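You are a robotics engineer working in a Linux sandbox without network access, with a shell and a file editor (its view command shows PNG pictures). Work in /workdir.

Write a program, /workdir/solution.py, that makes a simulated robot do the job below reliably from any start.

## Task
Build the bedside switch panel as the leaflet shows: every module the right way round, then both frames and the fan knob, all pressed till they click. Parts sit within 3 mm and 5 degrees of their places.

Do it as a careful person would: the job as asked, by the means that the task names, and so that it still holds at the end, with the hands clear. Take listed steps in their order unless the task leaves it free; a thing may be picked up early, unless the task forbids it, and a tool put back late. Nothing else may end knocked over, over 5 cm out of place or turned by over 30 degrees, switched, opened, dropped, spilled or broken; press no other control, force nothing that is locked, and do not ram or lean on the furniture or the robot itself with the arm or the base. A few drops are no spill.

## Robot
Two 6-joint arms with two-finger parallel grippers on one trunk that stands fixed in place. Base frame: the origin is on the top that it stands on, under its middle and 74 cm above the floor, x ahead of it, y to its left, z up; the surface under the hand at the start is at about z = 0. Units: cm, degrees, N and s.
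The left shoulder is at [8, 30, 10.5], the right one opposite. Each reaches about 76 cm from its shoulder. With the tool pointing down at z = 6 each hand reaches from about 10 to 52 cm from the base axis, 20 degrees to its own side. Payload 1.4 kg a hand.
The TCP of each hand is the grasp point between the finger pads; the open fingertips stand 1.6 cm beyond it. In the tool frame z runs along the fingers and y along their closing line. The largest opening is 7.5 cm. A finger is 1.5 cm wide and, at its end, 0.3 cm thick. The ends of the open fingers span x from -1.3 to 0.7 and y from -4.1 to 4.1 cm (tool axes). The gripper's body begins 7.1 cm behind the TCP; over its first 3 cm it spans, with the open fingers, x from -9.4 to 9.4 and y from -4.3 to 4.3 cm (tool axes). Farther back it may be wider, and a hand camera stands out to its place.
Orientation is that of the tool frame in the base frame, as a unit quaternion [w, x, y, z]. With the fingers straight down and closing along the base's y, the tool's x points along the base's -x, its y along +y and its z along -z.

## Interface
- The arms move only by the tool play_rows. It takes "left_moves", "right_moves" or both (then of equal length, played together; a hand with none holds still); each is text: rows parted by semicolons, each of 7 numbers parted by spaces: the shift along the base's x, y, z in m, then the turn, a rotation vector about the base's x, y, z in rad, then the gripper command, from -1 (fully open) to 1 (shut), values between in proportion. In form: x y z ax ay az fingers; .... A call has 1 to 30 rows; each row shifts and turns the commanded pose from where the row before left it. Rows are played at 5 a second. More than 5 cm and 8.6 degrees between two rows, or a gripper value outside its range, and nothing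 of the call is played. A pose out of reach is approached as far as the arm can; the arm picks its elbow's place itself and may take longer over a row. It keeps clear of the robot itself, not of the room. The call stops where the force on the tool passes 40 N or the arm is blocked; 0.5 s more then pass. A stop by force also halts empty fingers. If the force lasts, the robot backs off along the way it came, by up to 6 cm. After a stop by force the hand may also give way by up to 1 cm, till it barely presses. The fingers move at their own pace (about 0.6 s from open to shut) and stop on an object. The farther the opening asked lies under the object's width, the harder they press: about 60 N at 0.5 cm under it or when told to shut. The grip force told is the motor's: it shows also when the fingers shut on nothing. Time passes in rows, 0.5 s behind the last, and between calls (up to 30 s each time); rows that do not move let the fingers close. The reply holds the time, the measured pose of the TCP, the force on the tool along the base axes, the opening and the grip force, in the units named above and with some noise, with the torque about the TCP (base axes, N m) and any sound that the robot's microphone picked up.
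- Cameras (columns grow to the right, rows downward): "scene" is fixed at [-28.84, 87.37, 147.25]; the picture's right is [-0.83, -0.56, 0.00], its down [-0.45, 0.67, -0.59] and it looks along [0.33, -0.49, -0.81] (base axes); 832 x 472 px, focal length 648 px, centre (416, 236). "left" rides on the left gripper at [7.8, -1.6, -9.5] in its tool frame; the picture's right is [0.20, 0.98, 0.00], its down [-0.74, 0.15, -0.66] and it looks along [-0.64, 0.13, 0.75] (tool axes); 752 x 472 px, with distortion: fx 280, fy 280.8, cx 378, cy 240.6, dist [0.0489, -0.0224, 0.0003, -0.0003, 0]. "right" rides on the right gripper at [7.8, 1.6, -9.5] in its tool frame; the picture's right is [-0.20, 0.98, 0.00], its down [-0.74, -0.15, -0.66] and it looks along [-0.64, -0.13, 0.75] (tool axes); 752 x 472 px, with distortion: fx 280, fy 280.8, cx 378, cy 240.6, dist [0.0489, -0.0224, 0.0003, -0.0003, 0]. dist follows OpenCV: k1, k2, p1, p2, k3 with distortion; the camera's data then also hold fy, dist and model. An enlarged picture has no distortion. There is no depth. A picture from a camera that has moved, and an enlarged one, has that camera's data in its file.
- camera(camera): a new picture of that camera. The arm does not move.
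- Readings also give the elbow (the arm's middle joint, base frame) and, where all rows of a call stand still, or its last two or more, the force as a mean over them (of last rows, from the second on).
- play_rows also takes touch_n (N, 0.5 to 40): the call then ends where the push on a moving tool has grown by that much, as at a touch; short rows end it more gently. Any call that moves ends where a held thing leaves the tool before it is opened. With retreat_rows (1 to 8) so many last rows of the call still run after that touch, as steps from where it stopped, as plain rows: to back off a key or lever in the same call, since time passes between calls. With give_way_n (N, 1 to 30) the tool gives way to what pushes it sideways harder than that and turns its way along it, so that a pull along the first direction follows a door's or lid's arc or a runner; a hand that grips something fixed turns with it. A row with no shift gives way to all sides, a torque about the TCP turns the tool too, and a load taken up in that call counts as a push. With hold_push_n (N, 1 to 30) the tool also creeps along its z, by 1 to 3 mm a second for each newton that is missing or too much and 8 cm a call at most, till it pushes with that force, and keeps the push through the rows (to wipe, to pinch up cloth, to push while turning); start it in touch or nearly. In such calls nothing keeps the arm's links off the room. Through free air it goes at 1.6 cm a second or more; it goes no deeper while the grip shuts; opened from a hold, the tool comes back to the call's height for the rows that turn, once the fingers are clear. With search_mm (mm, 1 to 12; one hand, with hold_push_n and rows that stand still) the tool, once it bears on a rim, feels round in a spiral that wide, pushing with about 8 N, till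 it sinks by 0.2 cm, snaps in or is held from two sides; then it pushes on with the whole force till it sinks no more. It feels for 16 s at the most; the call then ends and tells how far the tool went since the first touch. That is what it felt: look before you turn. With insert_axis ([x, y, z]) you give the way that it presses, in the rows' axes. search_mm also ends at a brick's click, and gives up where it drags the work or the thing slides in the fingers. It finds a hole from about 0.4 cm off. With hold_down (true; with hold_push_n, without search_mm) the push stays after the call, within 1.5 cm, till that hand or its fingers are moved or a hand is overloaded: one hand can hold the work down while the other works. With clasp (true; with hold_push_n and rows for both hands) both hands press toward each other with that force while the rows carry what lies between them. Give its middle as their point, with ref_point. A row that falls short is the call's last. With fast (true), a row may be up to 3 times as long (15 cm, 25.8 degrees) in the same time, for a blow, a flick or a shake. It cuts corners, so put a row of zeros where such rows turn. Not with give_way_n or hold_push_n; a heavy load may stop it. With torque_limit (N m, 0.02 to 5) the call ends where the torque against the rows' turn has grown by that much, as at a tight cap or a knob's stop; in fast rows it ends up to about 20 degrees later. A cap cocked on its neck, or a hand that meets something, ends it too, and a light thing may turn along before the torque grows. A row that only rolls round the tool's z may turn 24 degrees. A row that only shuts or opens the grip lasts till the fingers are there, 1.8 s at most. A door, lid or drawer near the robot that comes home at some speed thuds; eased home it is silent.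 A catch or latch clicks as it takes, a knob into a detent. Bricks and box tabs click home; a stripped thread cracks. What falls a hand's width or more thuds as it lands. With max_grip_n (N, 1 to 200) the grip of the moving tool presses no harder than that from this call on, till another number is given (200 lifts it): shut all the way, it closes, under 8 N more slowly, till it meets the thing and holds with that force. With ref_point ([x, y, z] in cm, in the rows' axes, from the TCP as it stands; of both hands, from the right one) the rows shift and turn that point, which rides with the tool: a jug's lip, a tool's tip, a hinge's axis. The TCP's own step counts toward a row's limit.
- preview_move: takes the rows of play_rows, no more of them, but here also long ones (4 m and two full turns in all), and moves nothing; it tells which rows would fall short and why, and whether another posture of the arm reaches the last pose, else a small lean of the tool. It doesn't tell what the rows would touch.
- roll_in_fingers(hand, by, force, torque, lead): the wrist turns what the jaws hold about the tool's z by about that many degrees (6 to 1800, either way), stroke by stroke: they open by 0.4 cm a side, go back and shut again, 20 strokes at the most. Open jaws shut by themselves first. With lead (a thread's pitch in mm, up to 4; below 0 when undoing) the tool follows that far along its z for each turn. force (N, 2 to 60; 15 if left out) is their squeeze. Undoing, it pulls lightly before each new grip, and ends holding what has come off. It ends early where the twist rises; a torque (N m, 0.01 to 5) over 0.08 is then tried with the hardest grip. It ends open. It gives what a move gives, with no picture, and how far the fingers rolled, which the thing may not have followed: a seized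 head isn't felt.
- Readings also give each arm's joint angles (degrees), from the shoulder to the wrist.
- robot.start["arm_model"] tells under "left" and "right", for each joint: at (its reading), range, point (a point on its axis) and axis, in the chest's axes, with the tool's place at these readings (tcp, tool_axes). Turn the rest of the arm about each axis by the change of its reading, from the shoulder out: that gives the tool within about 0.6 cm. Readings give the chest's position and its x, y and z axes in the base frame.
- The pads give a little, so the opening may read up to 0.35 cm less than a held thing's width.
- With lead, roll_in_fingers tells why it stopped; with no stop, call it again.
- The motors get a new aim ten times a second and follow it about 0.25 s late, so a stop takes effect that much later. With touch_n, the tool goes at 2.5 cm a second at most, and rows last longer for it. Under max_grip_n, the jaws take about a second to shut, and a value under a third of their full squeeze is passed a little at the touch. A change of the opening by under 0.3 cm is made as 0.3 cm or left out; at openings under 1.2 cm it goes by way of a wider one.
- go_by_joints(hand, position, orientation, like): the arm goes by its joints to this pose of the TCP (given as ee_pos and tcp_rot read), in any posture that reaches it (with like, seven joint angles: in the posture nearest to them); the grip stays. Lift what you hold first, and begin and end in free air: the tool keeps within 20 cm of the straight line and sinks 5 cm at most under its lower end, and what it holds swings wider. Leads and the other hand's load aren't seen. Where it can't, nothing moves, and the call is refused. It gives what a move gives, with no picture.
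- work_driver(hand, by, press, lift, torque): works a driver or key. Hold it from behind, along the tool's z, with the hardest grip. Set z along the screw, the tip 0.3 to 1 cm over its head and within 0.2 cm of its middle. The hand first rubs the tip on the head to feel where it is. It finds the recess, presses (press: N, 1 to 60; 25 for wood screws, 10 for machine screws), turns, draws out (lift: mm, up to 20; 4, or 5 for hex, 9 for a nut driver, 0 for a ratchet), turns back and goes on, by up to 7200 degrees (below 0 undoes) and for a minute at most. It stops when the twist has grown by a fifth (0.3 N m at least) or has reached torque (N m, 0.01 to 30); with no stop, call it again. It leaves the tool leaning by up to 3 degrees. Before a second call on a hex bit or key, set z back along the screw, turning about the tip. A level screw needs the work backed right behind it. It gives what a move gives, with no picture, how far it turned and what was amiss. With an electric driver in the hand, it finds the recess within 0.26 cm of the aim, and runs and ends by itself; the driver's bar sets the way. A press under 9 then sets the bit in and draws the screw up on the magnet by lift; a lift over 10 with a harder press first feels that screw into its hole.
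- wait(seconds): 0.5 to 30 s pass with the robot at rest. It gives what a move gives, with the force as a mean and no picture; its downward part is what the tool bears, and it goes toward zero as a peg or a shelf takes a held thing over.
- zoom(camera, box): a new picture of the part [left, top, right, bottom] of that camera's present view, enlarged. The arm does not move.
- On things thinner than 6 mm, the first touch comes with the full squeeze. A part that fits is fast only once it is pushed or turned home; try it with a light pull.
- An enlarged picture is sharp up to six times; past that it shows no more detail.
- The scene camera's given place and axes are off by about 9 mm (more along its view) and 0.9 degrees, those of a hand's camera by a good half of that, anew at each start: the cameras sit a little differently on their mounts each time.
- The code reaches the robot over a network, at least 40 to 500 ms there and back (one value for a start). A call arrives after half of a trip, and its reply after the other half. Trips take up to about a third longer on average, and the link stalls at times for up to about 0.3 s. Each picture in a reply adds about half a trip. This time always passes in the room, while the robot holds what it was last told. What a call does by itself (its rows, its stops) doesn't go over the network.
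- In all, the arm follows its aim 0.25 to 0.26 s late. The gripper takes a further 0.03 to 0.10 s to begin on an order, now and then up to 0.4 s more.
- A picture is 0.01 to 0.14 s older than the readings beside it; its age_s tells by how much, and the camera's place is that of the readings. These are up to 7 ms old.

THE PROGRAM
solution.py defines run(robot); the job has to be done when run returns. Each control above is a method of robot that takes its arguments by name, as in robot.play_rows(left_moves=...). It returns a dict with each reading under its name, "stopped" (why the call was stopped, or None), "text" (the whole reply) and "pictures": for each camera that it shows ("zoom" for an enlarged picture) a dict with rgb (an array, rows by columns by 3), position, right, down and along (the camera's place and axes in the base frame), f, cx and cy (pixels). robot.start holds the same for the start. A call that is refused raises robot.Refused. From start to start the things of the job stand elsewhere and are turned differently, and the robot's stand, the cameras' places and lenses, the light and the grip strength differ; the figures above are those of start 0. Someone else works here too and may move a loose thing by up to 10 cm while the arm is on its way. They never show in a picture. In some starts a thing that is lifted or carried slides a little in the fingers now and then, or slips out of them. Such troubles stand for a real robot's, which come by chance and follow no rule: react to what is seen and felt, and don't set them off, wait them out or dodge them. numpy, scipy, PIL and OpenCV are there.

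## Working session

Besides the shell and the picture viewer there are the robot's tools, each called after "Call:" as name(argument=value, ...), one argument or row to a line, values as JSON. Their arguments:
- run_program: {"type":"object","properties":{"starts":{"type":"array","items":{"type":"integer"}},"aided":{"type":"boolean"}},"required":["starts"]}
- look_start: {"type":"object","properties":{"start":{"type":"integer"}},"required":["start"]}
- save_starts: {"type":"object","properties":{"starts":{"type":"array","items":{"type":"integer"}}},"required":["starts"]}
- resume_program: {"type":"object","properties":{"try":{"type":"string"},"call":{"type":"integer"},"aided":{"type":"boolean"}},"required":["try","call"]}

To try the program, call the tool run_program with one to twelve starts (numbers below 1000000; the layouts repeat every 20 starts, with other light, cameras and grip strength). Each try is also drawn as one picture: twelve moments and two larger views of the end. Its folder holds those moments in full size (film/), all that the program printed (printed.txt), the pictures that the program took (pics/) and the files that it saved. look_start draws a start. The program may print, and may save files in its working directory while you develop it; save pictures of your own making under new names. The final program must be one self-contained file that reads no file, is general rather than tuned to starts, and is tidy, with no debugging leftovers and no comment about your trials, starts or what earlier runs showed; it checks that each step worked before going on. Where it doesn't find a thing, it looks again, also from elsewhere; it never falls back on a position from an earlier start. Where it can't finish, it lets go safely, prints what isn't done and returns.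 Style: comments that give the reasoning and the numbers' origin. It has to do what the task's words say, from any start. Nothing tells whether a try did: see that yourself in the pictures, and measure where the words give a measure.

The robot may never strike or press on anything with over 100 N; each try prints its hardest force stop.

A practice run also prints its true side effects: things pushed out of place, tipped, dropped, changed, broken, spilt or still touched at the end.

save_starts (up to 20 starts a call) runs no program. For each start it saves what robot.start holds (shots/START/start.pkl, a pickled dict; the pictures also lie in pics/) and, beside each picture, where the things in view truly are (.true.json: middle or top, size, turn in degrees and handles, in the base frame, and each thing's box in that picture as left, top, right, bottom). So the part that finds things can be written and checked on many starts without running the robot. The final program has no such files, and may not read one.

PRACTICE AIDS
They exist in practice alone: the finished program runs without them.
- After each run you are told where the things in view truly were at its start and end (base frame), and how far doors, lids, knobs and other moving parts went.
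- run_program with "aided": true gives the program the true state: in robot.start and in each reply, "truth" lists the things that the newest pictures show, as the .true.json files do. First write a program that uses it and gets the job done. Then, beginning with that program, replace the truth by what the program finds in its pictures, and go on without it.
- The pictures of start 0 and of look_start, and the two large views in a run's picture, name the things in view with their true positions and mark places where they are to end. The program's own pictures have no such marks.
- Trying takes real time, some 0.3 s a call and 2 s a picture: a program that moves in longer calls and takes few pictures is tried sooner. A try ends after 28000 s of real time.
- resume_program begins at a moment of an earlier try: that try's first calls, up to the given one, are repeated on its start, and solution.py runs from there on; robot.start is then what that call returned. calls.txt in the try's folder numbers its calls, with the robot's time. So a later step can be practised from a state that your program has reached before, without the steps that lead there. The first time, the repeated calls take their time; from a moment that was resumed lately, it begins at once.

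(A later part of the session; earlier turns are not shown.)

Call:
run_program(
  starts=[0,1,2,3,5,7,9,12,13,15,17,19],
  aided=true,
)

```text
start 0: the program ran to its end; ended at 857 s after 514 calls; force stops 0; side effects: none; picture: runs/018_start0/film.png
truly, at the start (base frame, cm): switch panel middle [32.8, 4.7, 2.1], turned -94.0 degrees; lamp switch middle [30.0, -31.3, 1.8], turned -161.0 degrees; lamp switch middle [33.1, 36.7, 1.8], turned -60.0 degrees; fan regulator middle [33.9, -22.6, 3.0], turned -90.0 degrees; privacy switch middle [25.0, 26.1, 1.8], turned -163.0 degrees; lamp switch middle [27.2, 21.6, 2.5], turned -90.0 degrees; charger module middle [25.8, 40.1, 1.7], turned 98.0 degrees; service switch middle [28.2, -22.4, 1.8], turned -73.0 degrees; blank module middle [34.1, 22.2, 1.8], turned -26.0 degrees; lamp switch middle [37.0, -12.1, 1.8], turned -159.0 degrees; socket module middle [34.5, 29.6, 2.5], turned -148.0 degrees; cover frame middle [44.7, 28.6, 2.1], turned -90.0 degrees; cover frame middle [43.4, -20.6, 2.1], turned -90.0 degrees; fan knob middle [27.8, -13.9, 1.7], turned 12.0 degrees; parts board middle [36.2, 28.6, 0.8], turned -90.0 degrees; parts board middle [34.9, -20.6, 0.8], turned -90.0 degrees
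truly, at the end (base frame, cm): switch panel middle [32.8, 4.7, 2.1], turned -94.0 degrees; lamp switch middle [36.7, -1.1, 3.7], turned -94.0 degrees; lamp switch middle [37.5, 10.0, 3.7], turned -94.0 degrees; fan regulator middle [37.1, 4.4, 4.2], turned -94.0 degrees; privacy switch middle [36.8, 1.1, 3.7], turned -94.0 degrees; lamp switch middle [37.3, 7.7, 3.7], turned -94.0 degrees; charger module middle [28.9, 10.6, 3.7], turned -94.0 degrees; service switch middle [28.8, 8.4, 3.7], turned -94.0 degrees; blank module middle [28.6, 6.2, 3.7], turned 86.0 degrees; lamp switch middle [28.5, 3.9, 3.7], turned -94.0 degrees; socket module middle [28.2, 0.6, 3.7], turned -94.0 degrees; cover frame middle [37.1, 4.4, 4.5], turned 86.0 degrees; cover frame middle [28.5, 5.0, 4.5], turned -94.0 degrees; fan knob middle [37.1, 4.4, 6.2], turned -97.0 degrees; parts board middle [36.3, 28.5, 0.8], turned -90.0 degrees; parts board middle [34.9, -20.7, 0.8], turned -90.0 degrees

start 1: the program ran to its end; ended at 735 s after 460 calls; force stops 0; side effects: none; picture: runs/018_start1/film.png
truly, at the start (base frame, cm): switch panel middle [28.6, -0.6, 2.1], turned -90.0 degrees; lamp switch middle [26.6, -29.0, 1.8], turned -118.0 degrees; lamp switch middle [33.9, 30.2, 2.5], turned -91.0 degrees; fan regulator middle [34.2, -25.8, 3.0], turned -91.0 degrees; privacy switch middle [25.0, 19.0, 1.8], turned 91.0 degrees; lamp switch middle [20.9, 14.0, 1.7], turned 166.0 degrees; charger module middle [24.1, 33.7, 1.8], turned -126.0 degrees; service switch middle [26.2, -23.7, 2.5], turned -91.0 degrees; blank module middle [31.7, 16.0, 1.8], turned 17.0 degrees; lamp switch middle [36.9, -18.7, 1.8], turned 49.0 degrees; socket module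 middle [33.8, 22.9, 2.5], turned -91.0 degrees; cover frame middle [43.3, 23.0, 2.1], turned -91.0 degrees; cover frame middle [43.7, -23.9, 2.1], turned -91.0 degrees; fan knob middle [21.2, -17.3, 1.3], turned -74.0 degrees; parts board middle [35.2, -23.8, 0.8], turned -91.0 degrees; parts board middle [34.8, 23.2, 0.8], turned -91.0 degrees
truly, at the end (base frame, cm): switch panel middle [28.6, -0.5, 2.1], turned -90.0 degrees; lamp switch middle [24.4, -1.7, 3.7], turned -90.0 degrees; lamp switch middle [32.9, 2.8, 3.7], turned -90.0 degrees; fan regulator middle [32.9, -0.6, 4.2], turned -90.0 degrees; privacy switch middle [33.0, -3.9, 3.7], turned -90.0 degrees; lamp switch middle [33.0, -6.1, 3.7], turned -90.0 degrees; charger module middle [24.3, 5.0, 3.7], turned -90.0 degrees; service switch middle [24.3, 2.8, 3.7], turned -90.0 degrees; blank module middle [24.3, 0.6, 3.7], turned 90.0 degrees; lamp switch middle [33.0, 5.0, 3.7], turned -90.0 degrees; socket module middle [24.3, -5.0, 3.7], turned -90.0 degrees; cover frame middle [32.9, -0.6, 4.5], turned -90.0 degrees; cover frame middle [24.3, -0.5, 4.5], turned 90.0 degrees; fan knob middle [32.9, -0.6, 6.2], turned -119.0 degrees; parts board middle [34.9, 23.3, 0.8], turned -91.0 degrees; parts board middle [35.2, -23.8, 0.8], turned -91.0 degrees

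start 2: the program ran to its end; ended at 645 s after 424 calls; force stops 0; side effects: none; picture: runs/018_start2/film.png
truly, at the start (base frame, cm): switch panel middle [36.1, -1.3, 2.1], turned -98.0 degrees; lamp switch middle [26.8, -33.0, 1.8], turned -123.0 degrees; lamp switch middle [33.9, 30.5, 2.5], turned -90.0 degrees; fan regulator middle [33.9, -27.5, 3.0], turned -90.0 degrees; privacy switch middle [24.0, 23.2, 1.8], turned 167.0 degrees; lamp switch middle [25.9, 16.5, 2.5], turned -90.0 degrees; charger module middle [23.5, 32.8, 1.8], turned -169.0 degrees; service switch middle [25.9, -25.5, 2.5], turned -90.0 degrees; blank module middle [30.6, 16.4, 1.8], turned -177.0 degrees; lamp switch middle [33.9, -18.5, 2.5], turned -90.0 degrees; socket module middle [33.9, 23.2, 2.5], turned -90.0 degrees; cover frame middle [43.4, 23.5, 2.1], turned -90.0 degrees; cover frame middle [43.4, -25.5, 2.1], turned -90.0 degrees; fan knob middle [28.5, -17.7, 1.7], turned 9.0 degrees; parts board middle [34.9, -25.5, 0.8], turned -90.0 degrees; parts board middle [34.9, 23.5, 0.8], turned -90.0 degrees
truly, at the end (base frame, cm): switch panel middle [36.1, -1.3, 2.1], turned -98.0 degrees; lamp switch middle [31.7, -1.8, 3.7], turned -98.0 degrees; lamp switch middle [40.8, 1.4, 3.7], turned -98.0 degrees; fan regulator middle [40.4, -1.9, 4.2], turned -99.0 degrees; privacy switch middle [39.8, -5.2, 3.7], turned -98.0 degrees; lamp switch middle [41.1, 3.6, 3.7], turned -98.0 degrees; charger module middle [32.6, 4.8, 3.7], turned -98.0 degrees; service switch middle [32.4, 2.6, 3.7], turned -98.0 degrees; blank module middle [32.0, 0.4, 3.7], turned 82.0 degrees; lamp switch middle [39.6, -7.4, 3.7], turned -98.0 degrees; socket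 module middle [31.2, -5.1, 3.7], turned -98.0 degrees; cover frame middle [40.4, -1.9, 4.5], turned -98.0 degrees; cover frame middle [31.8, -0.7, 4.5], turned -98.0 degrees; fan knob middle [40.4, -1.9, 6.2], turned 38.0 degrees; parts board middle [34.9, -25.5, 0.8], turned -90.0 degrees; parts board middle [34.9, 23.5, 0.8], turned -90.0 degrees

start 3: the program ran to its end; ended at 627 s after 410 calls; force stops 0; side effects: none; picture: runs/018_start3/film.png
truly, at the start (base frame, cm): switch panel middle [26.0, -6.8, 2.1], turned 179.0 degrees; lamp switch middle [23.5, -38.0, 1.8], turned 107.0 degrees; lamp switch middle [34.9, 25.2, 2.5], turned -90.0 degrees; fan regulator middle [33.9, -32.5, 3.0], turned -90.0 degrees; privacy switch middle [24.6, 20.6, 1.8], turned -41.0 degrees; lamp switch middle [21.9, 11.7, 1.6], turned -171.0 degrees; charger module middle [25.1, 26.5, 1.8], turned -72.0 degrees; service switch middle [25.9, -32.8, 1.8], turned -19.0 degrees; blank module middle [34.9, 10.7, 2.5], turned -90.0 degrees; lamp switch middle [31.2, -23.4, 1.8], turned -171.0 degrees; socket module middle [32.9, 19.6, 2.5], turned -101.0 degrees; cover frame middle [44.4, 18.2, 2.1], turned -90.0 degrees; cover frame middle [43.4, -30.5, 2.1], turned -90.0 degrees; fan knob middle [21.2, -20.1, 1.4], turned -153.0 degrees; parts board middle [34.9, -30.5, 0.8], turned -90.0 degrees; parts board middle [35.9, 18.2, 0.8], turned -90.0 degrees
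truly, at the end (base frame, cm): switch panel middle [26.0, -6.8, 2.1], turned 179.0 degrees; lamp switch middle [31.4, -11.2, 3.7], turned 179.0 degrees; lamp switch middle [29.2, -11.1, 3.7], turned 179.0 degrees; fan regulator middle [25.9, -11.1, 4.2], turned 179.0 degrees; privacy switch middle [22.5, -11.0, 3.7], turned 179.0 degrees; lamp switch middle [24.9, -2.5, 3.7], turned 179.0 degrees; charger module middle [31.6, -2.6, 3.7], turned 179.0 degrees; service switch middle [29.4, -2.6, 3.7], turned 179.0 degrees; blank module middle [27.2, -2.6, 3.7], turned -1.0 degrees; lamp switch middle [20.3, -11.0, 3.7], turned 179.0 degrees; socket module middle [21.6, -2.4, 3.7], turned 179.0 degrees; cover frame middle [25.9, -11.1, 4.5], turned -1.0 degrees; cover frame middle [26.1, -2.5, 4.5], turned 179.0 degrees; fan knob middle [25.9, -11.1, 6.2], turned -19.0 degrees; parts board middle [34.9, -30.5, 0.8], turned -90.0 degrees; parts board middle [35.9, 18.2, 0.8], turned -90.0 degrees

start 5: the program ran to its end; ended at 537 s after 360 calls; force stops 0; side effects: none; picture: runs/018_start5/film.png
truly, at the start (base frame, cm): switch panel middle [33.3, -1.3, 2.1], turned -81.0 degrees; lamp switch middle [28.3, -31.5, 1.8], turned -90.0 degrees; lamp switch middle [33.9, 30.5, 2.5], turned -90.0 degrees; fan regulator middle [34.2, -24.6, 3.0], turned 71.0 degrees; privacy switch middle [25.2, 21.6, 1.8], turned 113.0 degrees; charger module middle [25.9, 31.6, 1.8], turned -93.0 degrees; service switch middle [25.9, -25.5, 2.5], turned -90.0 degrees; blank module middle [33.9, 16.0, 2.5], turned -90.0 degrees; lamp switch middle [33.9, -18.5, 2.5], turned -90.0 degrees; socket module middle [33.9, 23.2, 2.5], turned -90.0 degrees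; cover frame middle [43.4, 23.5, 2.1], turned -90.0 degrees; cover frame middle [43.4, -25.5, 2.1], turned -90.0 degrees; fan knob middle [23.6, -17.4, 1.7], turned 11.0 degrees; parts board middle [34.9, -25.5, 0.8], turned -90.0 degrees; parts board middle [34.9, 23.5, 0.8], turned -90.0 degrees; leaflet middle [61.7, -7.1, 13.3], turned -91.0 degrees
truly, at the end (base frame, cm): switch panel middle [33.3, -1.3, 2.1], turned -81.0 degrees; lamp switch middle [29.2, -3.1, 3.7], turned -81.0 degrees; lamp switch middle [37.0, 2.6, 3.7], turned -81.0 degrees; fan regulator middle [37.6, -0.7, 4.2], turned -81.0 degrees; privacy switch middle [38.1, -4.0, 3.7], turned -81.0 degrees; lamp switch middle [38.4, -6.2, 3.7], turned -81.0 degrees; charger module middle [28.2, 3.5, 3.7], turned -81.0 degrees; service switch middle [28.6, 1.3, 3.7], turned -81.0 degrees; blank module middle [28.9, -0.9, 3.7], turned -81.0 degrees; lamp switch middle [36.7, 4.8, 3.7], turned -81.0 degrees; socket module middle [29.8, -6.4, 3.7], turned -81.0 degrees; cover frame middle [37.6, -0.7, 4.5], turned -81.0 degrees; cover frame middle [29.1, -2.0, 4.5], turned -81.0 degrees; fan knob middle [37.6, -0.7, 6.2], turned -114.0 degrees; parts board middle [34.9, -25.5, 0.8], turned -90.0 degrees; parts board middle [34.9, 23.5, 0.8], turned -90.0 degrees

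start 7: the program ran to its end; ended at 645 s after 417 calls; force stops 0; side effects: none; picture: runs/018_start7/film.png
truly, at the start (base frame, cm): switch panel middle [31.6, -5.5, 2.1], turned -93.0 degrees; lamp switch middle [26.7, -40.7, 2.5], turned -86.0 degrees; lamp switch middle [34.6, 27.5, 1.8], turned 51.0 degrees; fan regulator middle [33.3, -40.7, 3.0], turned -102.0 degrees; privacy switch middle [28.8, 18.6, 1.8], turned -8.0 degrees; lamp switch middle [25.0, 12.7, 1.8], turned 127.0 degrees; charger module middle [24.5, 28.6, 1.8], turned 51.0 degrees; service switch middle [23.6, -33.4, 1.8], turned -141.0 degrees; blank module middle [33.9, 11.0, 2.5], turned -90.0 degrees; lamp switch middle [38.2, -29.1, 1.8], turned -4.0 degrees; socket module middle [33.9, 18.2, 2.5], turned -90.0 degrees; cover frame middle [43.4, 18.5, 2.1], turned -90.0 degrees; cover frame middle [43.7, -32.6, 2.1], turned -86.0 degrees; fan knob middle [22.9, -22.2, 1.5], turned 42.0 degrees; parts board middle [35.2, -33.1, 0.8], turned -86.0 degrees; parts board middle [34.9, 18.5, 0.8], turned -90.0 degrees
truly, at the end (base frame, cm): switch panel middle [31.6, -5.5, 2.1], turned -93.0 degrees; lamp switch middle [36.0, -2.3, 3.7], turned -93.0 degrees; lamp switch middle [35.6, -11.2, 3.7], turned -93.0 degrees; fan regulator middle [35.9, -5.7, 4.2], turned -93.0 degrees; privacy switch middle [35.7, -9.0, 3.7], turned -93.0 degrees; lamp switch middle [27.3, -6.4, 3.7], turned -93.0 degrees; charger module middle [27.6, 0.3, 3.7], turned -93.0 degrees; service switch middle [27.4, -1.9, 3.7], turned -93.0 degrees; blank module middle [27.4, -4.2, 3.7], turned -93.0 degrees; lamp switch middle [36.2, -0.1, 3.7], turned -93.0 degrees; socket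 module middle [27.1, -9.7, 3.7], turned -93.0 degrees; cover frame middle [35.9, -5.7, 4.5], turned -93.0 degrees; cover frame middle [27.3, -5.3, 4.5], turned -93.0 degrees; fan knob middle [35.9, -5.7, 6.2], turned 38.0 degrees; parts board middle [35.3, -33.1, 0.8], turned -86.0 degrees; parts board middle [34.9, 18.5, 0.8], turned -90.0 degrees

start 9: the program ran to its end; ended at 794 s after 506 calls; force stops 0; side effects: none; picture: runs/018_start9/film.png
truly, at the start (base frame, cm): switch panel middle [29.4, 8.6, 2.1], turned -90.0 degrees; lamp switch middle [25.5, -24.2, 1.8], turned -150.0 degrees; lamp switch middle [30.8, 39.9, 1.8], turned -112.0 degrees; fan regulator middle [33.0, -24.3, 3.0], turned 161.0 degrees; privacy switch middle [26.4, 33.4, 2.5], turned -88.0 degrees; lamp switch middle [21.1, 27.7, 1.5], turned -168.0 degrees; charger module middle [23.7, 39.0, 1.8], turned -29.0 degrees; service switch middle [26.2, -17.3, 1.8], turned 62.0 degrees; blank module middle [37.7, 25.4, 1.8], turned -70.0 degrees; lamp switch middle [34.3, -8.8, 2.5], turned -95.0 degrees; socket module middle [34.4, 33.3, 2.5], turned -88.0 degrees; cover frame middle [43.9, 33.8, 2.1], turned -88.0 degrees; cover frame middle [43.2, -16.6, 2.1], turned -95.0 degrees; fan knob middle [26.4, -8.1, 1.7], turned -95.0 degrees; parts board middle [35.4, 33.6, 0.8], turned -88.0 degrees; parts board middle [34.7, -15.9, 0.8], turned -95.0 degrees
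truly, at the end (base frame, cm): switch panel middle [29.4, 8.6, 2.1], turned -90.0 degrees; lamp switch middle [33.6, 3.0, 3.7], turned -90.0 degrees; lamp switch middle [33.7, 14.1, 3.7], turned -90.0 degrees; fan regulator middle [33.7, 8.6, 4.2], turned -90.0 degrees; privacy switch middle [33.6, 5.2, 3.7], turned -90.0 degrees; lamp switch middle [25.0, 7.5, 3.7], turned -90.0 degrees; charger module middle [25.1, 14.1, 3.7], turned -90.0 degrees; service switch middle [25.0, 11.9, 3.7], turned -90.0 degrees; blank module middle [25.0, 9.7, 3.7], turned 90.0 degrees; lamp switch middle [33.6, 11.9, 3.7], turned -90.0 degrees; socket module middle [25.1, 4.1, 3.7], turned -90.0 degrees; cover frame middle [33.7, 8.6, 4.5], turned -90.0 degrees; cover frame middle [25.1, 8.6, 4.5], turned -90.0 degrees; fan knob middle [33.7, 8.6, 6.2], turned 69.0 degrees; parts board middle [35.4, 33.5, 0.8], turned -88.0 degrees; parts board middle [34.7, -15.9, 0.8], turned -95.0 degrees

start 12: the program ran to its end; ended at 950 s after 515 calls; force stops 1, the hardest at 41 N; side effects: none; picture: runs/018_start12/film.png
truly, at the start (base frame, cm): switch panel middle [36.0, -1.1, 2.1], turned -82.0 degrees; lamp switch middle [27.7, -31.1, 1.8], turned 49.0 degrees; lamp switch middle [33.9, 30.5, 2.5], turned -90.0 degrees; fan regulator middle [33.8, -28.2, 3.0], turned -91.0 degrees; privacy switch middle [27.9, 23.1, 1.8], turned -157.0 degrees; lamp switch middle [24.1, 16.1, 1.8], turned 58.0 degrees; charger module middle [22.6, 33.1, 1.8], turned -169.0 degrees; service switch middle [23.5, -25.1, 1.8], turned -126.0 degrees; blank module middle [31.8, 16.6, 1.8], turned -117.0 degrees; lamp switch middle [32.2, -18.3, 1.8], turned -55.0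 degrees; socket module middle [33.9, 23.2, 2.5], turned -90.0 degrees; cover frame middle [43.4, 23.5, 2.1], turned -90.0 degrees; cover frame middle [43.3, -26.3, 2.1], turned -91.0 degrees; fan knob middle [21.0, -16.7, 1.4], turned -121.0 degrees; parts board middle [34.8, -26.2, 0.8], turned -91.0 degrees; parts board middle [34.9, 23.5, 0.8], turned -90.0 degrees
truly, at the end (base frame, cm): switch panel middle [36.2, -0.7, 2.1], turned -80.0 degrees; lamp switch middle [41.2, -5.5, 4.9], turned -80.0 degrees; lamp switch middle [39.9, 3.3, 3.7], turned -80.0 degrees; fan regulator middle [40.4, 0.0, 4.2], turned -81.0 degrees; privacy switch middle [41.0, -3.2, 3.7], turned -81.0 degrees; lamp switch middle [39.5, 5.5, 3.7], turned -80.0 degrees; charger module middle [22.6, 33.1, 1.8], turned -169.0 degrees; service switch middle [22.8, -26.2, 1.8], turned -126.0 degrees; blank module middle [31.8, 16.6, 1.8], turned -117.0 degrees; lamp switch middle [25.0, -12.0, 1.7], turned 0.0 degrees; socket module middle [33.9, 23.2, 2.5], turned -90.0 degrees; cover frame middle [43.4, 23.5, 2.1], turned -90.0 degrees; cover frame middle [42.6, -27.3, 2.1], turned -90.0 degrees; fan knob middle [20.3, -17.4, 1.4], turned -127.0 degrees; parts board middle [34.1, -27.3, 0.8], turned -90.0 degrees; parts board middle [34.9, 23.5, 0.8], turned -90.0 degrees

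start 13: the program ran to its end; ended at 666 s after 389 calls; force stops 0; side effects: none; picture: runs/018_start13/film.png
truly, at the start (base frame, cm): switch panel middle [23.1, -5.7, 2.1], turned 173.0 degrees; lamp switch middle [16.3, -37.9, 2.5], turned -89.0 degrees; fan regulator middle [24.4, -39.7, 3.0], turned 27.0 degrees; privacy switch middle [15.4, 17.1, 1.8], turned 106.0 degrees; lamp switch middle [18.1, 9.9, 1.8], turned -74.0 degrees; service switch middle [16.1, -30.9, 2.5], turned -89.0 degrees; blank module middle [24.8, 10.6, 2.5], turned -90.0 degrees; lamp switch middle [27.3, -25.8, 1.8], turned -13.0 degrees; socket module middle [24.8, 17.8, 2.5], turned -90.0 degrees; cover frame middle [34.3, 18.1, 2.1], turned -90.0 degrees; cover frame middle [33.6, -30.5, 2.1], turned -89.0 degrees; fan knob middle [13.1, -23.8, 1.7], turned -149.0 degrees; parts board middle [25.1, -30.7, 0.8], turned -89.0 degrees; parts board middle [25.8, 18.1, 0.8], turned -90.0 degrees; leaflet middle [50.4, -8.1, 13.3], turned -89.0 degrees
truly, at the end (base frame, cm): switch panel middle [23.1, -5.7, 2.1], turned 173.0 degrees; lamp switch middle [28.0, -10.7, 3.7], turned 173.0 degrees; lamp switch middle [25.8, -10.4, 3.7], turned 173.0 degrees; fan regulator middle [22.5, -10.0, 4.2], turned 173.0 degrees; privacy switch middle [19.2, -9.6, 3.7], turned 173.0 degrees; lamp switch middle [22.5, -1.4, 3.7], turned 173.0 degrees; charger module middle [29.1, -2.2, 3.7], turned 173.0 degrees; service switch middle [26.9, -1.9, 3.7], turned 173.0 degrees; blank module middle [24.7, -1.6, 3.7], turned -7.0 degrees; lamp switch middle [17.0, -9.3, 3.7], turned 173.0 degrees; socket module middle [19.2, -0.9, 3.7], turned 173.0 degrees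; cover frame middle [22.5, -10.0, 4.5], turned -7.0 degrees; cover frame middle [23.6, -1.5, 4.5], turned 173.0 degrees; fan knob middle [22.5, -10.0, 6.2], turned 144.0 degrees; parts board middle [25.1, -30.7, 0.8], turned -89.0 degrees; parts board middle [25.8, 18.1, 0.8], turned -90.0 degrees

start 15: the program ran to its end; ended at 681 s after 400 calls; force stops 0; side effects: none; picture: runs/018_start15/film.png
truly, at the start (base frame, cm): switch panel middle [24.9, -10.0, 2.1], turned -92.0 degrees; lamp switch middle [22.4, -45.7, 1.8], turned -47.0 degrees; lamp switch middle [29.2, 22.2, 1.8], turned -11.0 degrees; fan regulator middle [29.3, -40.2, 3.0], turned -69.0 degrees; privacy switch middle [23.5, 14.4, 1.8], turned 24.0 degrees; lamp switch middle [18.4, 5.9, 1.8], turned 73.0 degrees; charger module middle [20.9, 20.5, 2.5], turned -90.0 degrees; service switch middle [19.8, -35.1, 1.8], turned 115.0 degrees; blank module middle [28.1, 5.3, 1.8], turned -7.0 degrees; lamp switch middle [30.4, -32.7, 1.8], turned -140.0 degrees; socket module middle [28.9, 13.2, 2.5], turned -90.0 degrees; cover frame middle [38.4, 13.5, 2.1], turned -90.0 degrees; cover frame middle [39.1, -35.7, 2.1], turned -89.0 degrees; fan knob middle [18.7, -25.6, 1.7], turned 43.0 degrees; parts board middle [30.6, -35.8, 0.8], turned -89.0 degrees; parts board middle [29.9, 13.5, 0.8], turned -90.0 degrees
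truly, at the end (base frame, cm): switch panel middle [24.9, -10.1, 2.1], turned -92.0 degrees; lamp switch middle [28.9, -15.8, 3.7], turned -92.0 degrees; lamp switch middle [29.4, -6.9, 3.7], turned -92.0 degrees; fan regulator middle [29.2, -10.2, 4.2], turned -92.0 degrees; privacy switch middle [29.0, -13.6, 3.7], turned -92.0 degrees; lamp switch middle [29.4, -4.7, 3.7], turned -92.0 degrees; charger module middle [20.9, -4.3, 3.7], turned -92.0 degrees; service switch middle [20.7, -6.5, 3.7], turned -92.0 degrees; blank module middle [20.6, -8.8, 3.7], turned -92.0 degrees; lamp switch middle [20.5, -11.0, 3.7], turned -92.0 degrees; socket module middle [20.4, -14.3, 3.7], turned -93.0 degrees; cover frame middle [29.2, -10.2, 4.5], turned -92.0 degrees; cover frame middle [20.6, -9.9, 4.5], turned -93.0 degrees; fan knob middle [29.2, -10.2, 6.2], turned -154.0 degrees; parts board middle [30.6, -35.8, 0.8], turned -89.0 degrees; parts board middle [30.1, 13.6, 0.8], turned -90.0 degrees

start 17: the program ran to its end; ended at 808 s after 429 calls; force stops 0; side effects: none; picture: runs/018_start17/film.png
truly, at the start (base frame, cm): switch panel middle [27.9, -1.4, 2.1], turned -91.0 degrees; lamp switch middle [25.8, -31.7, 2.5], turned -92.0 degrees; lamp switch middle [33.8, 32.3, 2.5], turned -83.0 degrees; fan regulator middle [33.5, -25.4, 3.0], turned -5.0 degrees; privacy switch middle [24.3, 26.2, 1.8], turned -61.0 degrees; charger module middle [27.5, 34.2, 1.8], turned 41.0 degrees; service switch middle [24.4, -24.4, 1.8], turned 50.0 degrees; blank module middle [40.4, 14.0, 1.5], turned -78.0 degrees; lamp switch middle [32.9, -18.2, 1.8], turned -150.0 degrees; socket module middle [32.3, 26.0, 2.5], turned 121.0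 degrees; cover frame middle [44.0, 26.4, 2.1], turned -83.0 degrees; cover frame middle [43.5, -25.4, 2.1], turned -92.0 degrees; fan knob middle [26.3, -17.7, 1.7], turned -92.0 degrees; parts board middle [35.5, 25.5, 0.8], turned -83.0 degrees; parts board middle [35.0, -25.0, 0.8], turned -92.0 degrees; leaflet middle [62.8, -2.6, 13.3], turned -90.0 degrees
truly, at the end (base frame, cm): switch panel middle [27.9, -1.4, 2.1], turned -91.0 degrees; lamp switch middle [32.3, 4.1, 3.7], turned -91.0 degrees; lamp switch middle [32.3, 1.9, 3.7], turned -91.0 degrees; fan regulator middle [32.2, -1.5, 4.2], turned -91.0 degrees; privacy switch middle [32.2, -4.8, 3.7], turned -91.0 degrees; lamp switch middle [32.2, -7.0, 3.7], turned -91.0 degrees; charger module middle [23.6, 4.2, 3.7], turned -91.0 degrees; service switch middle [23.6, 2.0, 3.7], turned -91.0 degrees; blank module middle [23.6, -0.2, 3.7], turned 89.0 degrees; lamp switch middle [23.6, -2.5, 3.7], turned -91.0 degrees; socket module middle [23.6, -5.8, 3.7], turned -90.0 degrees; cover frame middle [32.2, -1.5, 4.5], turned -91.0 degrees; cover frame middle [23.6, -1.4, 4.5], turned 89.0 degrees; fan knob middle [32.2, -1.5, 6.2], turned 132.0 degrees; parts board middle [35.1, -25.0, 0.8], turned -92.0 degrees; parts board middle [35.5, 25.5, 0.8], turned -83.0 degrees

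start 19: the program ran to its end; ended at 844 s after 542 calls; force stops 0; side effects: none; picture: runs/018_start19/film.png
truly, at the start (base frame, cm): switch panel middle [31.3, -1.1, 2.1], turned -86.0 degrees; lamp switch middle [25.9, -32.5, 2.5], turned -90.0 degrees; lamp switch middle [33.4, 34.0, 1.8], turned -9.0 degrees; fan regulator middle [32.8, -26.8, 3.0], turned -75.0 degrees; lamp switch middle [26.6, 16.9, 2.5], turned -89.0 degrees; charger module middle [23.9, 34.3, 1.8], turned 113.0 degrees; service switch middle [25.9, -25.5, 2.5], turned -90.0 degrees; blank module middle [36.8, 15.8, 1.8], turned -76.0 degrees; lamp switch middle [36.8, -19.5, 1.8], turned -159.0 degrees; socket module middle [33.6, 25.6, 2.5], turned 148.0 degrees; cover frame middle [44.0, 24.2, 2.1], turned -89.0 degrees; cover frame middle [43.4, -25.5, 2.1], turned -90.0 degrees; fan knob middle [25.9, -18.5, 1.7], turned -90.0 degrees; parts board middle [35.5, 24.1, 0.8], turned -89.0 degrees; parts board middle [34.9, -25.5, 0.8], turned -90.0 degrees; leaflet middle [61.8, -5.4, 13.3], turned -89.0 degrees
truly, at the end (base frame, cm): switch panel middle [31.3, -1.1, 2.1], turned -86.0 degrees; lamp switch middle [35.1, 4.7, 3.7], turned -86.0 degrees; lamp switch middle [36.0, -6.3, 3.7], turned -85.0 degrees; fan regulator middle [35.6, -0.8, 4.2], turned -85.0 degrees; privacy switch middle [35.8, -4.1, 3.7], turned -85.0 degrees; lamp switch middle [35.3, 2.5, 3.7], turned -85.0 degrees; charger module middle [26.6, 4.1, 3.7], turned -85.0 degrees; service switch middle [26.7, 1.8, 3.7], turned -85.0 degrees; blank module middle [26.9, -0.4, 3.7], turned 94.0 degrees; lamp switch middle [27.1, -2.6, 3.7], turned -85.0 degrees; socket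 module middle [27.3, -5.9, 3.7], turned -86.0 degrees; cover frame middle [35.6, -0.8, 4.5], turned -85.0 degrees; cover frame middle [27.0, -1.5, 4.5], turned 94.0 degrees; fan knob middle [35.6, -0.8, 6.2], turned 16.0 degrees; parts board middle [34.9, -25.5, 0.8], turned -90.0 degrees; parts board middle [35.5, 24.1, 0.8], turned -89.0 degrees
```

```bash
cd /workdir && cp -r src src_018 && ls runs/018_start12 && cat runs/018_start*/printed.txt | sort | uniq -c; for s in 0 1 2 3 5 7 9 12 13 15 17 19; do echo "$s: $(grep -c ^STEP runs/018_start$s/dev.txt) steps, $(grep -c ^SURVEY runs/018_start$s/dev.txt) surveys, $(grep -c pressed runs/018_start$s/dev.txt) presses, $(grep -c searc runs/018_start$s/dev.txt) searches, $(grep -c 'heard: pop' runs/018_start$s/dev.txt) pops $(grep -c 'thud' runs/018_start$s/dev.txt) thuds; $(tail -2 runs/018_start$s/dev.txt | tr '\n' ' ')"; done
```

```text
calls.txt
dev.txt
film
film.png
log.pkl
pics
printed.txt
solution.py
0: 31 steps, 2 surveys, 12 presses, 4 searches, 0 pops 0 thuds; All modules, both frames and the knob clicked in. CPU 97 real 1639 
1: 25 steps, 2 surveys, 13 presses, 6 searches, 0 pops 0 thuds; All modules, both frames and the knob clicked in. CPU 72 real 1530 
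2: 24 steps, 2 surveys, 12 presses, 5 searches, 0 pops 0 thuds; All modules, both frames and the knob clicked in. CPU 49 real 1338 
3: 23 steps, 1 surveys, 13 presses, 1 searches, 0 pops 0 thuds; All modules, both frames and the knob clicked in. CPU 69 real 1343 
5: 17 steps, 1 surveys, 13 presses, 2 searches, 0 pops 0 thuds; All modules, both frames and the knob clicked in. CPU 45 real 1118 
7: 23 steps, 1 surveys, 13 presses, 5 searches, 0 pops 0 thuds; All modules, both frames and the knob clicked in. CPU 63 real 1328 
9: 28 steps, 2 surveys, 13 presses, 7 searches, 0 pops 0 thuds; All modules, both frames and the knob clicked in. CPU 81 real 1710 
12: 23 steps, 4 surveys, 7 presses, 9 searches, 0 pops 0 thuds; Not fitted: lamp, blank, service, charger, lamp, socket, frame, frame, knob CPU 179 real 1917 
13: 22 steps, 1 surveys, 13 presses, 5 searches, 0 pops 0 thuds; All modules, both frames and the knob clicked in. CPU 46 real 1327 
15: 23 steps, 1 surveys, 13 presses, 3 searches, 0 pops 0 thuds; All modules, both frames and the knob clicked in. CPU 62 real 1420 
17: 23 steps, 1 surveys, 13 presses, 2 searches, 0 pops 0 thuds; All modules, both frames and the knob clicked in. CPU 57 real 1501 
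19: 26 steps, 3 surveys, 13 presses, 4 searches, 0 pops 0 thuds; All modules, both frames and the knob clicked in. CPU 96 real 1635 
```

```bash
cd /workdir && grep -n "STEP\|SURVEY" runs/018_start12/dev.txt | cut -c1-150 | head -60
```

```text
2:SURVEY #38 ['left', 'right'] False 15s panel [36.08 -1.09] -81.3 missing []
4:STEP #38 t44 regulator (regulator) right IN -5 -5 w4.5 sure [ 33.86 -28.43   3.  ] [40.33 -0.44  5.27] c1.1
16:STEP #60 t95 lamp (lamp) left IN 15 15 w4.5 sure [33.95 30.54  2.39] [39.75  2.71  5.27] c1.2
28:STEP #82 t134 lamp (lamp) left via -36 50 w4.5 sure [24.11 16.09  1.84] [18.6  15.    3.24] c4.7
31:STEP #93 t160 lamp (lamp) left IN 9 10 w4.5 sure [18.71 15.08  1.62] [39.5   5.19  5.27] c1.1
50:STEP #123 t223 privacy (privacy) left via 34 34 w4.5 ? [27.88 23.11  1.83] [25.2  13.98  1.93] c7.8
53:STEP #134 t245 privacy (privacy) right via 46 -40 w4.5 ? [25.34 15.54  1.82] [21.8  -5.2   3.24] c4.4
55:STEP #137 t254 privacy (privacy) right IN 51 -35 w4.5 sure [25.26 15.23  2.02] [40.86 -3.64  5.27] c3.7
68:STEP #165 t303 lamp (lamp) right IN 51 -35 w4.5 ? [ 27.77 -31.31   1.9 ] [40.99 -5.97  5.27] c3.7
107:STEP #237 t452 lamp (lamp) right IN -5 -5 w4.5 sure [41.   -6.18  4.05] [40.95 -5.98  5.27] c0.8
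109:SURVEY #282 ['left', 'right'] True 23s panel [36.09 -1.05] -81.3 missing ['knob']
111:STEP #282 t508 lamp (lamp) right via 40 -45 w4.5 sure [ 32.26 -18.37   1.89] [ 28.   -18.6    4.04] c4.5
114:STEP #293 t558 lamp (lamp) right IN -15 -15 w4.5 sure [ 28.1  -18.8    2.42] [41.18 -5.91  5.27] c1.1
127:STEP #319 t613 lamp (lamp) right IN 11 10 w4.5 sure [ 32.26 -19.94   2.42] [41.08 -5.96  5.27] c1.1
131:STEP #334 t637 lamp (lamp) right IN 20 20 w4.5 sure [ 36.11 -18.63   2.42] [41.08 -5.96  5.27] c1.5
135:STEP #349 t659 lamp (lamp) right IN 30 30 w4.5 sure [ 36.35 -18.59   2.42] [41.08 -5.96  5.27] c2.5
139:STEP #364 t682 lamp (lamp) right via 1 0 w4.5 sure [ 36.32 -18.46   2.42] [ 36.   -18.6    4.04] c4.1
142:STEP #375 t700 lamp (lamp) right IN -25 -25 w4.5 sure [ 35.94 -18.56   2.42] [41.08 -5.96  5.27] c1.9
146:STEP #389 t724 lamp (lamp) right IN -35 -35 w4.5 sure [ 35.99 -18.7    2.42] [41.08 -5.96  5.27] c3.2
150:STEP #403 t742 lamp (lamp) left IN 35 35 w4.5 sure [ 32.41 -20.04   2.42] [41.08 -5.96  5.27] c4.6
154:STEP #421 t773 lamp (lamp) left IN 25 25 w4.5 sure [ 25.16 -12.26   1.62] [41.08 -5.96  5.27] c2.6
158:STEP lamp none
161:SURVEY #476 ['left', 'right'] True 45s panel [36.18 -0.71] -80.1 missing ['lamp']
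163:STEP lamp none
164:STEP lamp none
166:SURVEY #514 ['left', 'right'] True 43s panel [36.17 -0.72] -80.0 missing ['lamp']
168:STEP lamp none
```

```bash
cd /workdir && sed -n 68,130p runs/018_start12/dev.txt | cut -c1-200; python3 tmp/ins2.py 018_start12 lamp 168-240 | cut -c1-170 | awk 'NR%2==1' | head -40
```

```text
STEP #165 t303 lamp (lamp) right IN 51 -35 w4.5 ? [ 27.77 -31.31   1.9 ] [40.99 -5.97  5.27] c3.7
  #167 again 0.89 79 [-0.14  0.1   0.2   0.62  0.26  0.04]
  #173 hand 0.89 30 [ 0.21 -0.1  -0.2  -0.04  0.   -0.1 ]
  #173 panel 0.82 117 [ 0.21  0.06 -0.12 -0.88  0.61 -0.32] [0.56 0.55]
  off [ 0.07 -0.05  3.37  0.49 -0.24  0.14]
  off [-0.06 -0.13  2.77 -0.13 -0.   -0.25]
  off [-0.12 -0.11  2.4  -0.42 -0.08  0.18]
  off [-0.11 -0.04  2.43  0.01 -0.07 -0.03]
    #179 t346 right=5 hold_=10 searc=4 p [41.77, -6.78, 7.53] F [-0.8, 0.2, 8.1] w 4.4 57.9  ince the first touch: [-0.03, -0.48, -0.09]
  off [0.41 0.16 2.04 3.56 7.54 2.22]
  #184 hand 0.86 31 [-0.06 -0.01  0.09  0.   -0.   -0.05]
  #184 panel 0.82 101 [-0.14 -0.09 -0.14 -0.69  0.16  0.26] [0.52 0.54]
  off [-0.05  0.05  3.59  0.38 -0.1   0.14]
  off [ 0.02 -0.06  2.72 -0.1  -0.14 -0.05]
    #188 t370 right=5 hold_=10 searc=4 p [41.71, -6.71, 7.52] F [-0.8, -0.1, 8.2] w 4.4 57.3  ince the first touch: [-0.04, -0.42, -0.09]
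  off [0.48 0.18 2.07 3.77 6.71 2.99]
  #193 hand 0.78 56 [-0.01 -0.03 -0.38  0.03 -7.54  0.27]
  #193 panel 0.81 103 [ 0.01 -0.01 -0.15 -0.62  0.07 -0.  ] [0.52 0.52]
  off [-0.14 -0.04  3.01 -0.33 -0.39 -0.14]
  off [-0.12 -0.07  2.94  0.05  0.54  0.04]
  off [ 0.1  -0.04  2.87  0.36  0.4   0.17]
  off [-0.08 -0.1   2.83 -0.14  0.38  0.02]
    #199 t382 right=5 hold_=10 searc=4 p [41.65, -6.58, 7.93] F [0.8, -0.7, -0.7] w 4.4 57.8 row 5 (right): it sank and bears again, or is held from two  ince the first touch: [0.17, -0.15, -0.65]
  off [ 0.24  0.09  2.14  0.88  2.51 -0.34]
  #202 hand 0.88 46 [ 0.14  0.11  0.11 -0.13  0.5  -0.46]
  #202 panel 0.82 109 [ 0.11  0.05 -0.13 -0.86  0.57 -0.2 ] [0.52 0.54]
  off [ 0.03  0.23  3.74  0.95 -0.19 -0.3 ]
  off [-0.07 -0.05  2.98 -0.02  0.27  0.01]
  off [-0.06 -0.03  2.97  0.18  0.1   0.1 ]
    #207 t406 right=5 hold_=10 searc=4 p [41.42, -7.03, 7.36] F [-0.2, -0.7, 7.9] w 4.4 58.1  ince the first touch: [-0.21, -0.42, -0.23]
  off [0.24 0.07 1.89 0.29 2.67 0.05]
  #213 panel 0.81 161 [-0.18 -0.03 -0.11 -0.33 -0.39  0.41] [0.5  0.53]
    #218 t424 right=5 p [40.92, -5.21, 8.76] F [0.0, -0.8, -0.3] w 0.0 40.8 row 5 (right): the arm was blocked (hand on something outsid 
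  pressed #218 [-0.63 -0.06  2.04] r lean -15 F [ 0.  -0.8 -0.3] snaps 4 0
  #222 panel 0.82 164 [ 0.02  0.05 -0.14 -0.38 -0.35 -0.12] [0.48 0.53]
    #227 t438 right=5 p [41.05, -5.25, 8.88] F [-0.2, -0.7, 0.0] w 0.0 41.2 row 5 (right): the arm was blocked (hand on something outsid 
  pressed #227 [-0.61  0.03  2.22] r lean -15 F [-0.2 -0.7  0. ] snaps 4 0
  #231 panel 0.82 167 [-0.02 -0.07 -0.13 -0.47 -0.45  0.09] [0.5  0.54]
  pressed #236 [ 0.3  -0.42  0.68] r lean -15 F [-1.9 -2.4 34.9] snaps 4 0
STEP #237 t452 lamp (lamp) right IN -5 -5 w4.5 sure [41.   -6.18  4.05] [40.95 -5.98  5.27] c0.8
  #239 again 0.56 34 [-0.27  0.14 -0.76 -0.1  -0.03  0.66]
SURVEY #282 ['left', 'right'] True 23s panel [36.09 -1.05] -81.3 missing ['knob']
    so0.75(34,23,t1) bl0.73(32,17,t87) ch0.64(23,33,t86) fr0.61(43,24,t0) la0.55(32,-18,t85) fr0.55(44,-26,t0) se0.52(24,-25,t86) la0.37(53,-13,t0)
STEP #282 t508 lamp (lamp) right via 40 -45 w4.5 sure [ 32.26 -18.37   1.89] [ 28.   -18.6    4.04] c4.5
  #285 again 0.81 80 [-0.04 -0.06  0.18  0.25 -0.19 -0.24]
  #291 hand 0.85 56 [-0.18 -0.02 -0.71 -0.05  0.88 -0.56]
STEP #293 t558 lamp (lamp) right IN -15 -15 w4.5 sure [ 28.1  -18.8    2.42] [41.18 -5.91  5.27] c1.1
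  #295 again 0.79 77 [ 0.29 -0.05  0.11  0.15 -0.78 -0.84]
  #302 hand 0.85 66 [ 0.07  0.02  0.04  0.09  0.25 -0.27]
  #302 panel 0.80 127 [ 0.07 -0.15 -0.2  -0.72 -0.54  0.42] [0.5  0.54]
  off [-0.13 -0.07  5.26  1.08  1.38 -0.08]
  off [-0.13 -0.04  5.16  1.28  2.17 -0.16]
  off [-0.22 -0.12  4.55  0.59  2.14  0.18]
  off [-0.34 -0.01  4.43  0.63  2.06 -0.08]
    #307 t581 right=6 p [40.74, -5.82, 11.42] F [0.7, -0.3, 0.7] w 4.4 58.4 row 5 (right): the force on the tool passed its limit at 41  
    #308 t598 right=5 hold_=10 searc=4 p [41.19, -5.93, 10.84] F [-1.7, -0.4, 7.6] w 4.4 58.3  ince the first touch: [0.0, 0.0, -0.03]
  off [-0.3  -0.04  5.23  5.42  8.31  0.68]
  #312 hand 0.82 66 [ 0.21  0.1  -0.12  0.11 -0.38 -0.34]
  #316 hand 0.85 66 [-0.09  0.02  0.24  0.07  2.8  -0.4 ]
STEP #319 t613 lamp (lamp) right IN 11 10 w4.5 sure [ 32.26 -19.94   2.42] [41.08 -5.96  5.27] c1.1
  #321 again 0.76 69 [-0.15  0.02 -0.03 -0.27  0.22 -0.3 ]
  #328 hand 0.77 68 [ 0.03 -0.12  0.05 -0.54 -1.57 -0.49]
  #331 hand 0.85 68 [-0.04 -0.03  0.07 -0.09 -0.17 -0.13]
168 z5.74 F [-1. -0.  1.] w5.54   lam(28.6,-12.4,1.8,y131,t86) P [36.0, -1.1] 0
170 z2.26 F [ 1.  1. -0.] w4.40   lam(28.6,-12.2,1.8,y130,t86) P [36.0, -1.1] 0
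172 z10.14 F [-0. -3. -1.] w4.40   lam(5.9,4.7,8.2,y0,t1) pri(3.2,4.4,3.6,y0,t0) P [36.0, -1.1] 0
175 z8.33 F [-1. -3. -1.] w4.40   lam(5.6,4.6,6.3,y0,t1) pri(3.2,4.4,3.6,y0,t0) P [36.0, -1.1] 0
177 z7.99 F [ 1.  3. -0.] w4.40   lam(5.5,4.7,5.9,y0,t1) pri(3.2,4.4,3.6,y0,t0) P [36.0, -1.1] 0
179 z7.53 F [-0. -1.  8.] w4.40 S  lam(5.5,4.9,5.9,y3,t9) pri(3.2,4.4,3.7,y0,t1) P [36.0, -1.1] 0
181 z8.12 F [ 0.  3. -0.] w4.40   lam(6.8,4.4,6.1,y1,t5) pri(3.2,4.4,3.7,y0,t1) P [36.0, -1.1] 0
183 z10.57 F [1. 0. 0.] w4.40   lam(5.6,4.8,8.6,y0,t2) pri(3.2,4.4,3.7,y0,t1) P [36.0, -1.1] 0
186 z8.22 F [ 0. -3. -0.] w4.40   lam(5.6,4.6,6.2,y0,t0) pri(3.2,4.4,3.7,y0,t1) P [36.0, -1.1] 0
188 z7.52 F [-0. -1.  8.] w4.40 S  lam(5.5,4.9,5.8,y4,t8) pri(3.2,4.4,3.7,y0,t1) P [36.0, -1.1] 0
190 z8.21 F [-0.  4.  0.] w4.40   lam(6.4,4.1,6.2,y3,t3) pri(3.2,4.4,3.7,y0,t1) P [36.0, -1.1] 0
192 z10.69 F [ 0. -2. -0.] w4.40   lam(5.5,4.7,8.7,y0,t2) pri(3.2,4.4,3.7,y0,t1) P [36.0, -1.1] 0
195 z8.76 F [-0. -2.  0.] w4.40   lam(5.3,4.5,6.9,y0,t8) pri(3.2,4.4,3.7,y0,t1) P [36.0, -1.1] 0
197 z8.66 F [ 2. -2.  2.] w4.40   lam(5.3,4.6,6.8,y0,t8) pri(3.2,4.4,3.7,y0,t1) P [36.0, -1.1] 0
199 z7.93 F [ 1.  1. -1.] w4.40 S  lam(5.6,4.8,6.1,y-1,t10) pri(3.3,4.4,3.7,y0,t0) P [36.0, -1.1] 0
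201 z10.33 F [ 1. -4. -0.] w4.40   lam(5.5,4.7,8.4,y0,t6) pri(3.3,4.4,3.7,y0,t0) P [36.0, -1.1] 0
204 z8.65 F [ 1. -3.  1.] w4.40   lam(5.4,4.6,6.8,y0,t7) pri(3.3,4.4,3.7,y0,t0) P [36.0, -1.1] 0
206 z7.78 F [ 4. -1.  6.] w4.40   lam(5.5,4.7,6.0,y0,t8) pri(3.3,4.4,3.7,y0,t0) P [36.0, -1.1] 0
208 z7.53 F [ 5. -4. 12.] w4.40   lam(5.5,4.8,6.0,y0,t10) pri(3.2,4.4,3.7,y0,t1) P [36.0, -1.1] 0
210 z7.74 F [ 0. -3. -1.] w5.59   lam(5.5,4.3,4.9,y0,t32) pri(3.2,4.4,3.7,y0,t1) P [36.0, -1.1] 0
212 z10.73 F [ 0. -1.  0.] w0.00   lam(5.5,4.3,4.9,y0,t32) pri(3.2,4.4,3.7,y0,t1) P [36.0, -1.1] 0
215 z8.39 F [ 2. -1. 11.] w0.00   lam(5.5,4.3,4.9,y0,t32) pri(3.2,4.4,3.7,y0,t1) P [36.0, -1.1] 0
217 z7.55 F [ 2. -2. 27.] w0.00   lam(5.5,4.3,4.9,y0,t32) pri(3.2,4.4,3.7,y0,t1) P [36.0, -1.1] 0
219 z12.08 F [-0. -2. -1.] w0.00   lam(5.5,4.3,4.9,y0,t32) pri(3.2,4.4,3.7,y0,t1) P [36.0, -1.1] 0
221 z10.53 F [-0. -1. -2.] w0.00   lam(5.5,4.3,4.9,y0,t32) pri(3.2,4.4,3.7,y0,t1) P [36.0, -1.1] 0
224 z8.49 F [ 2. -0. 10.] w0.00   lam(5.5,4.3,4.9,y0,t32) pri(3.2,4.4,3.7,y0,t1) P [36.0, -1.1] 0
226 z7.63 F [ 1. -3. 29.] w0.00   lam(5.4,4.3,4.9,y0,t32) pri(3.2,4.4,3.7,y0,t1) P [36.0, -1.1] 0
228 z11.90 F [ 0. -1. -1.] w0.00   lam(5.4,4.3,4.9,y0,t32) pri(3.2,4.4,3.7,y0,t1) P [36.0, -1.1] 0
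230 z10.67 F [-0.  4.  1.] w0.00   lam(5.4,4.3,4.9,y0,t32) pri(3.2,4.4,3.7,y0,t1) P [36.0, -1.1] 0
233 z8.39 F [ 1. -2.  6.] w0.00   lam(5.4,4.3,4.9,y0,t32) pri(3.2,4.4,3.7,y0,t1) P [36.0, -1.1] 0
235 z7.51 F [ 1. -2. 28.] w0.00   lam(5.4,4.3,4.9,y0,t32) pri(3.2,4.4,3.7,y0,t1) P [36.0, -1.1] 0
237 z11.53 F [ 1. -3. -2.] w0.00   lam(5.4,4.3,4.9,y0,t32) pri(3.2,4.4,3.7,y0,t1) P [36.0, -1.1] 0
240 z9.12 F [-1. -0.  0.] w5.54   lam(5.4,4.3,4.9,y0,t32) pri(3.2,4.4,3.7,y0,t1) P [36.0, -1.1] 0
```

```bash
cd /workdir && cat tmp/show.py | head -30; python3 tmp/show.py 018_start12 1 173 184 202 213
```

```text
exec(open('/workdir/tmp/L.py').read())
SH={'socket':SOCKET,'regulator':REGULATOR,'frame':FRAME,'knob':KNOB,'panel':PANEL}
def logview(e):
    pic=list(e['reply']['pictures'].values())[0];h=e['kw']['camera']
    v=View(pic,h,e['read'][h+'_grip_width']);v.T=e.get('view',v.T);return v
if __name__=='__main__':
    D=loadrun(sys.argv[1]);ims=[]
    for e in D['log']:
        if e['n'] in map(int,sys.argv[3:]):
            v=logview(e);im=draw(v,[Thing(SH.get(k,SINGLE),T) for k,T in e.get('things',[])] if sys.argv[2]=='1' else [])
            cv2.putText(im,str(e['n']),(5,20),0,.7,(255,255,0),2);ims.append(im)
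    if len(ims)%2: ims.append(0*ims[0])
    cv2.imwrite('/workdir/tmp/a.png',np.concatenate([np.concatenate(ims[i:i+2],1) for i in range(0,len(ims),2)])[...,::-1])
```

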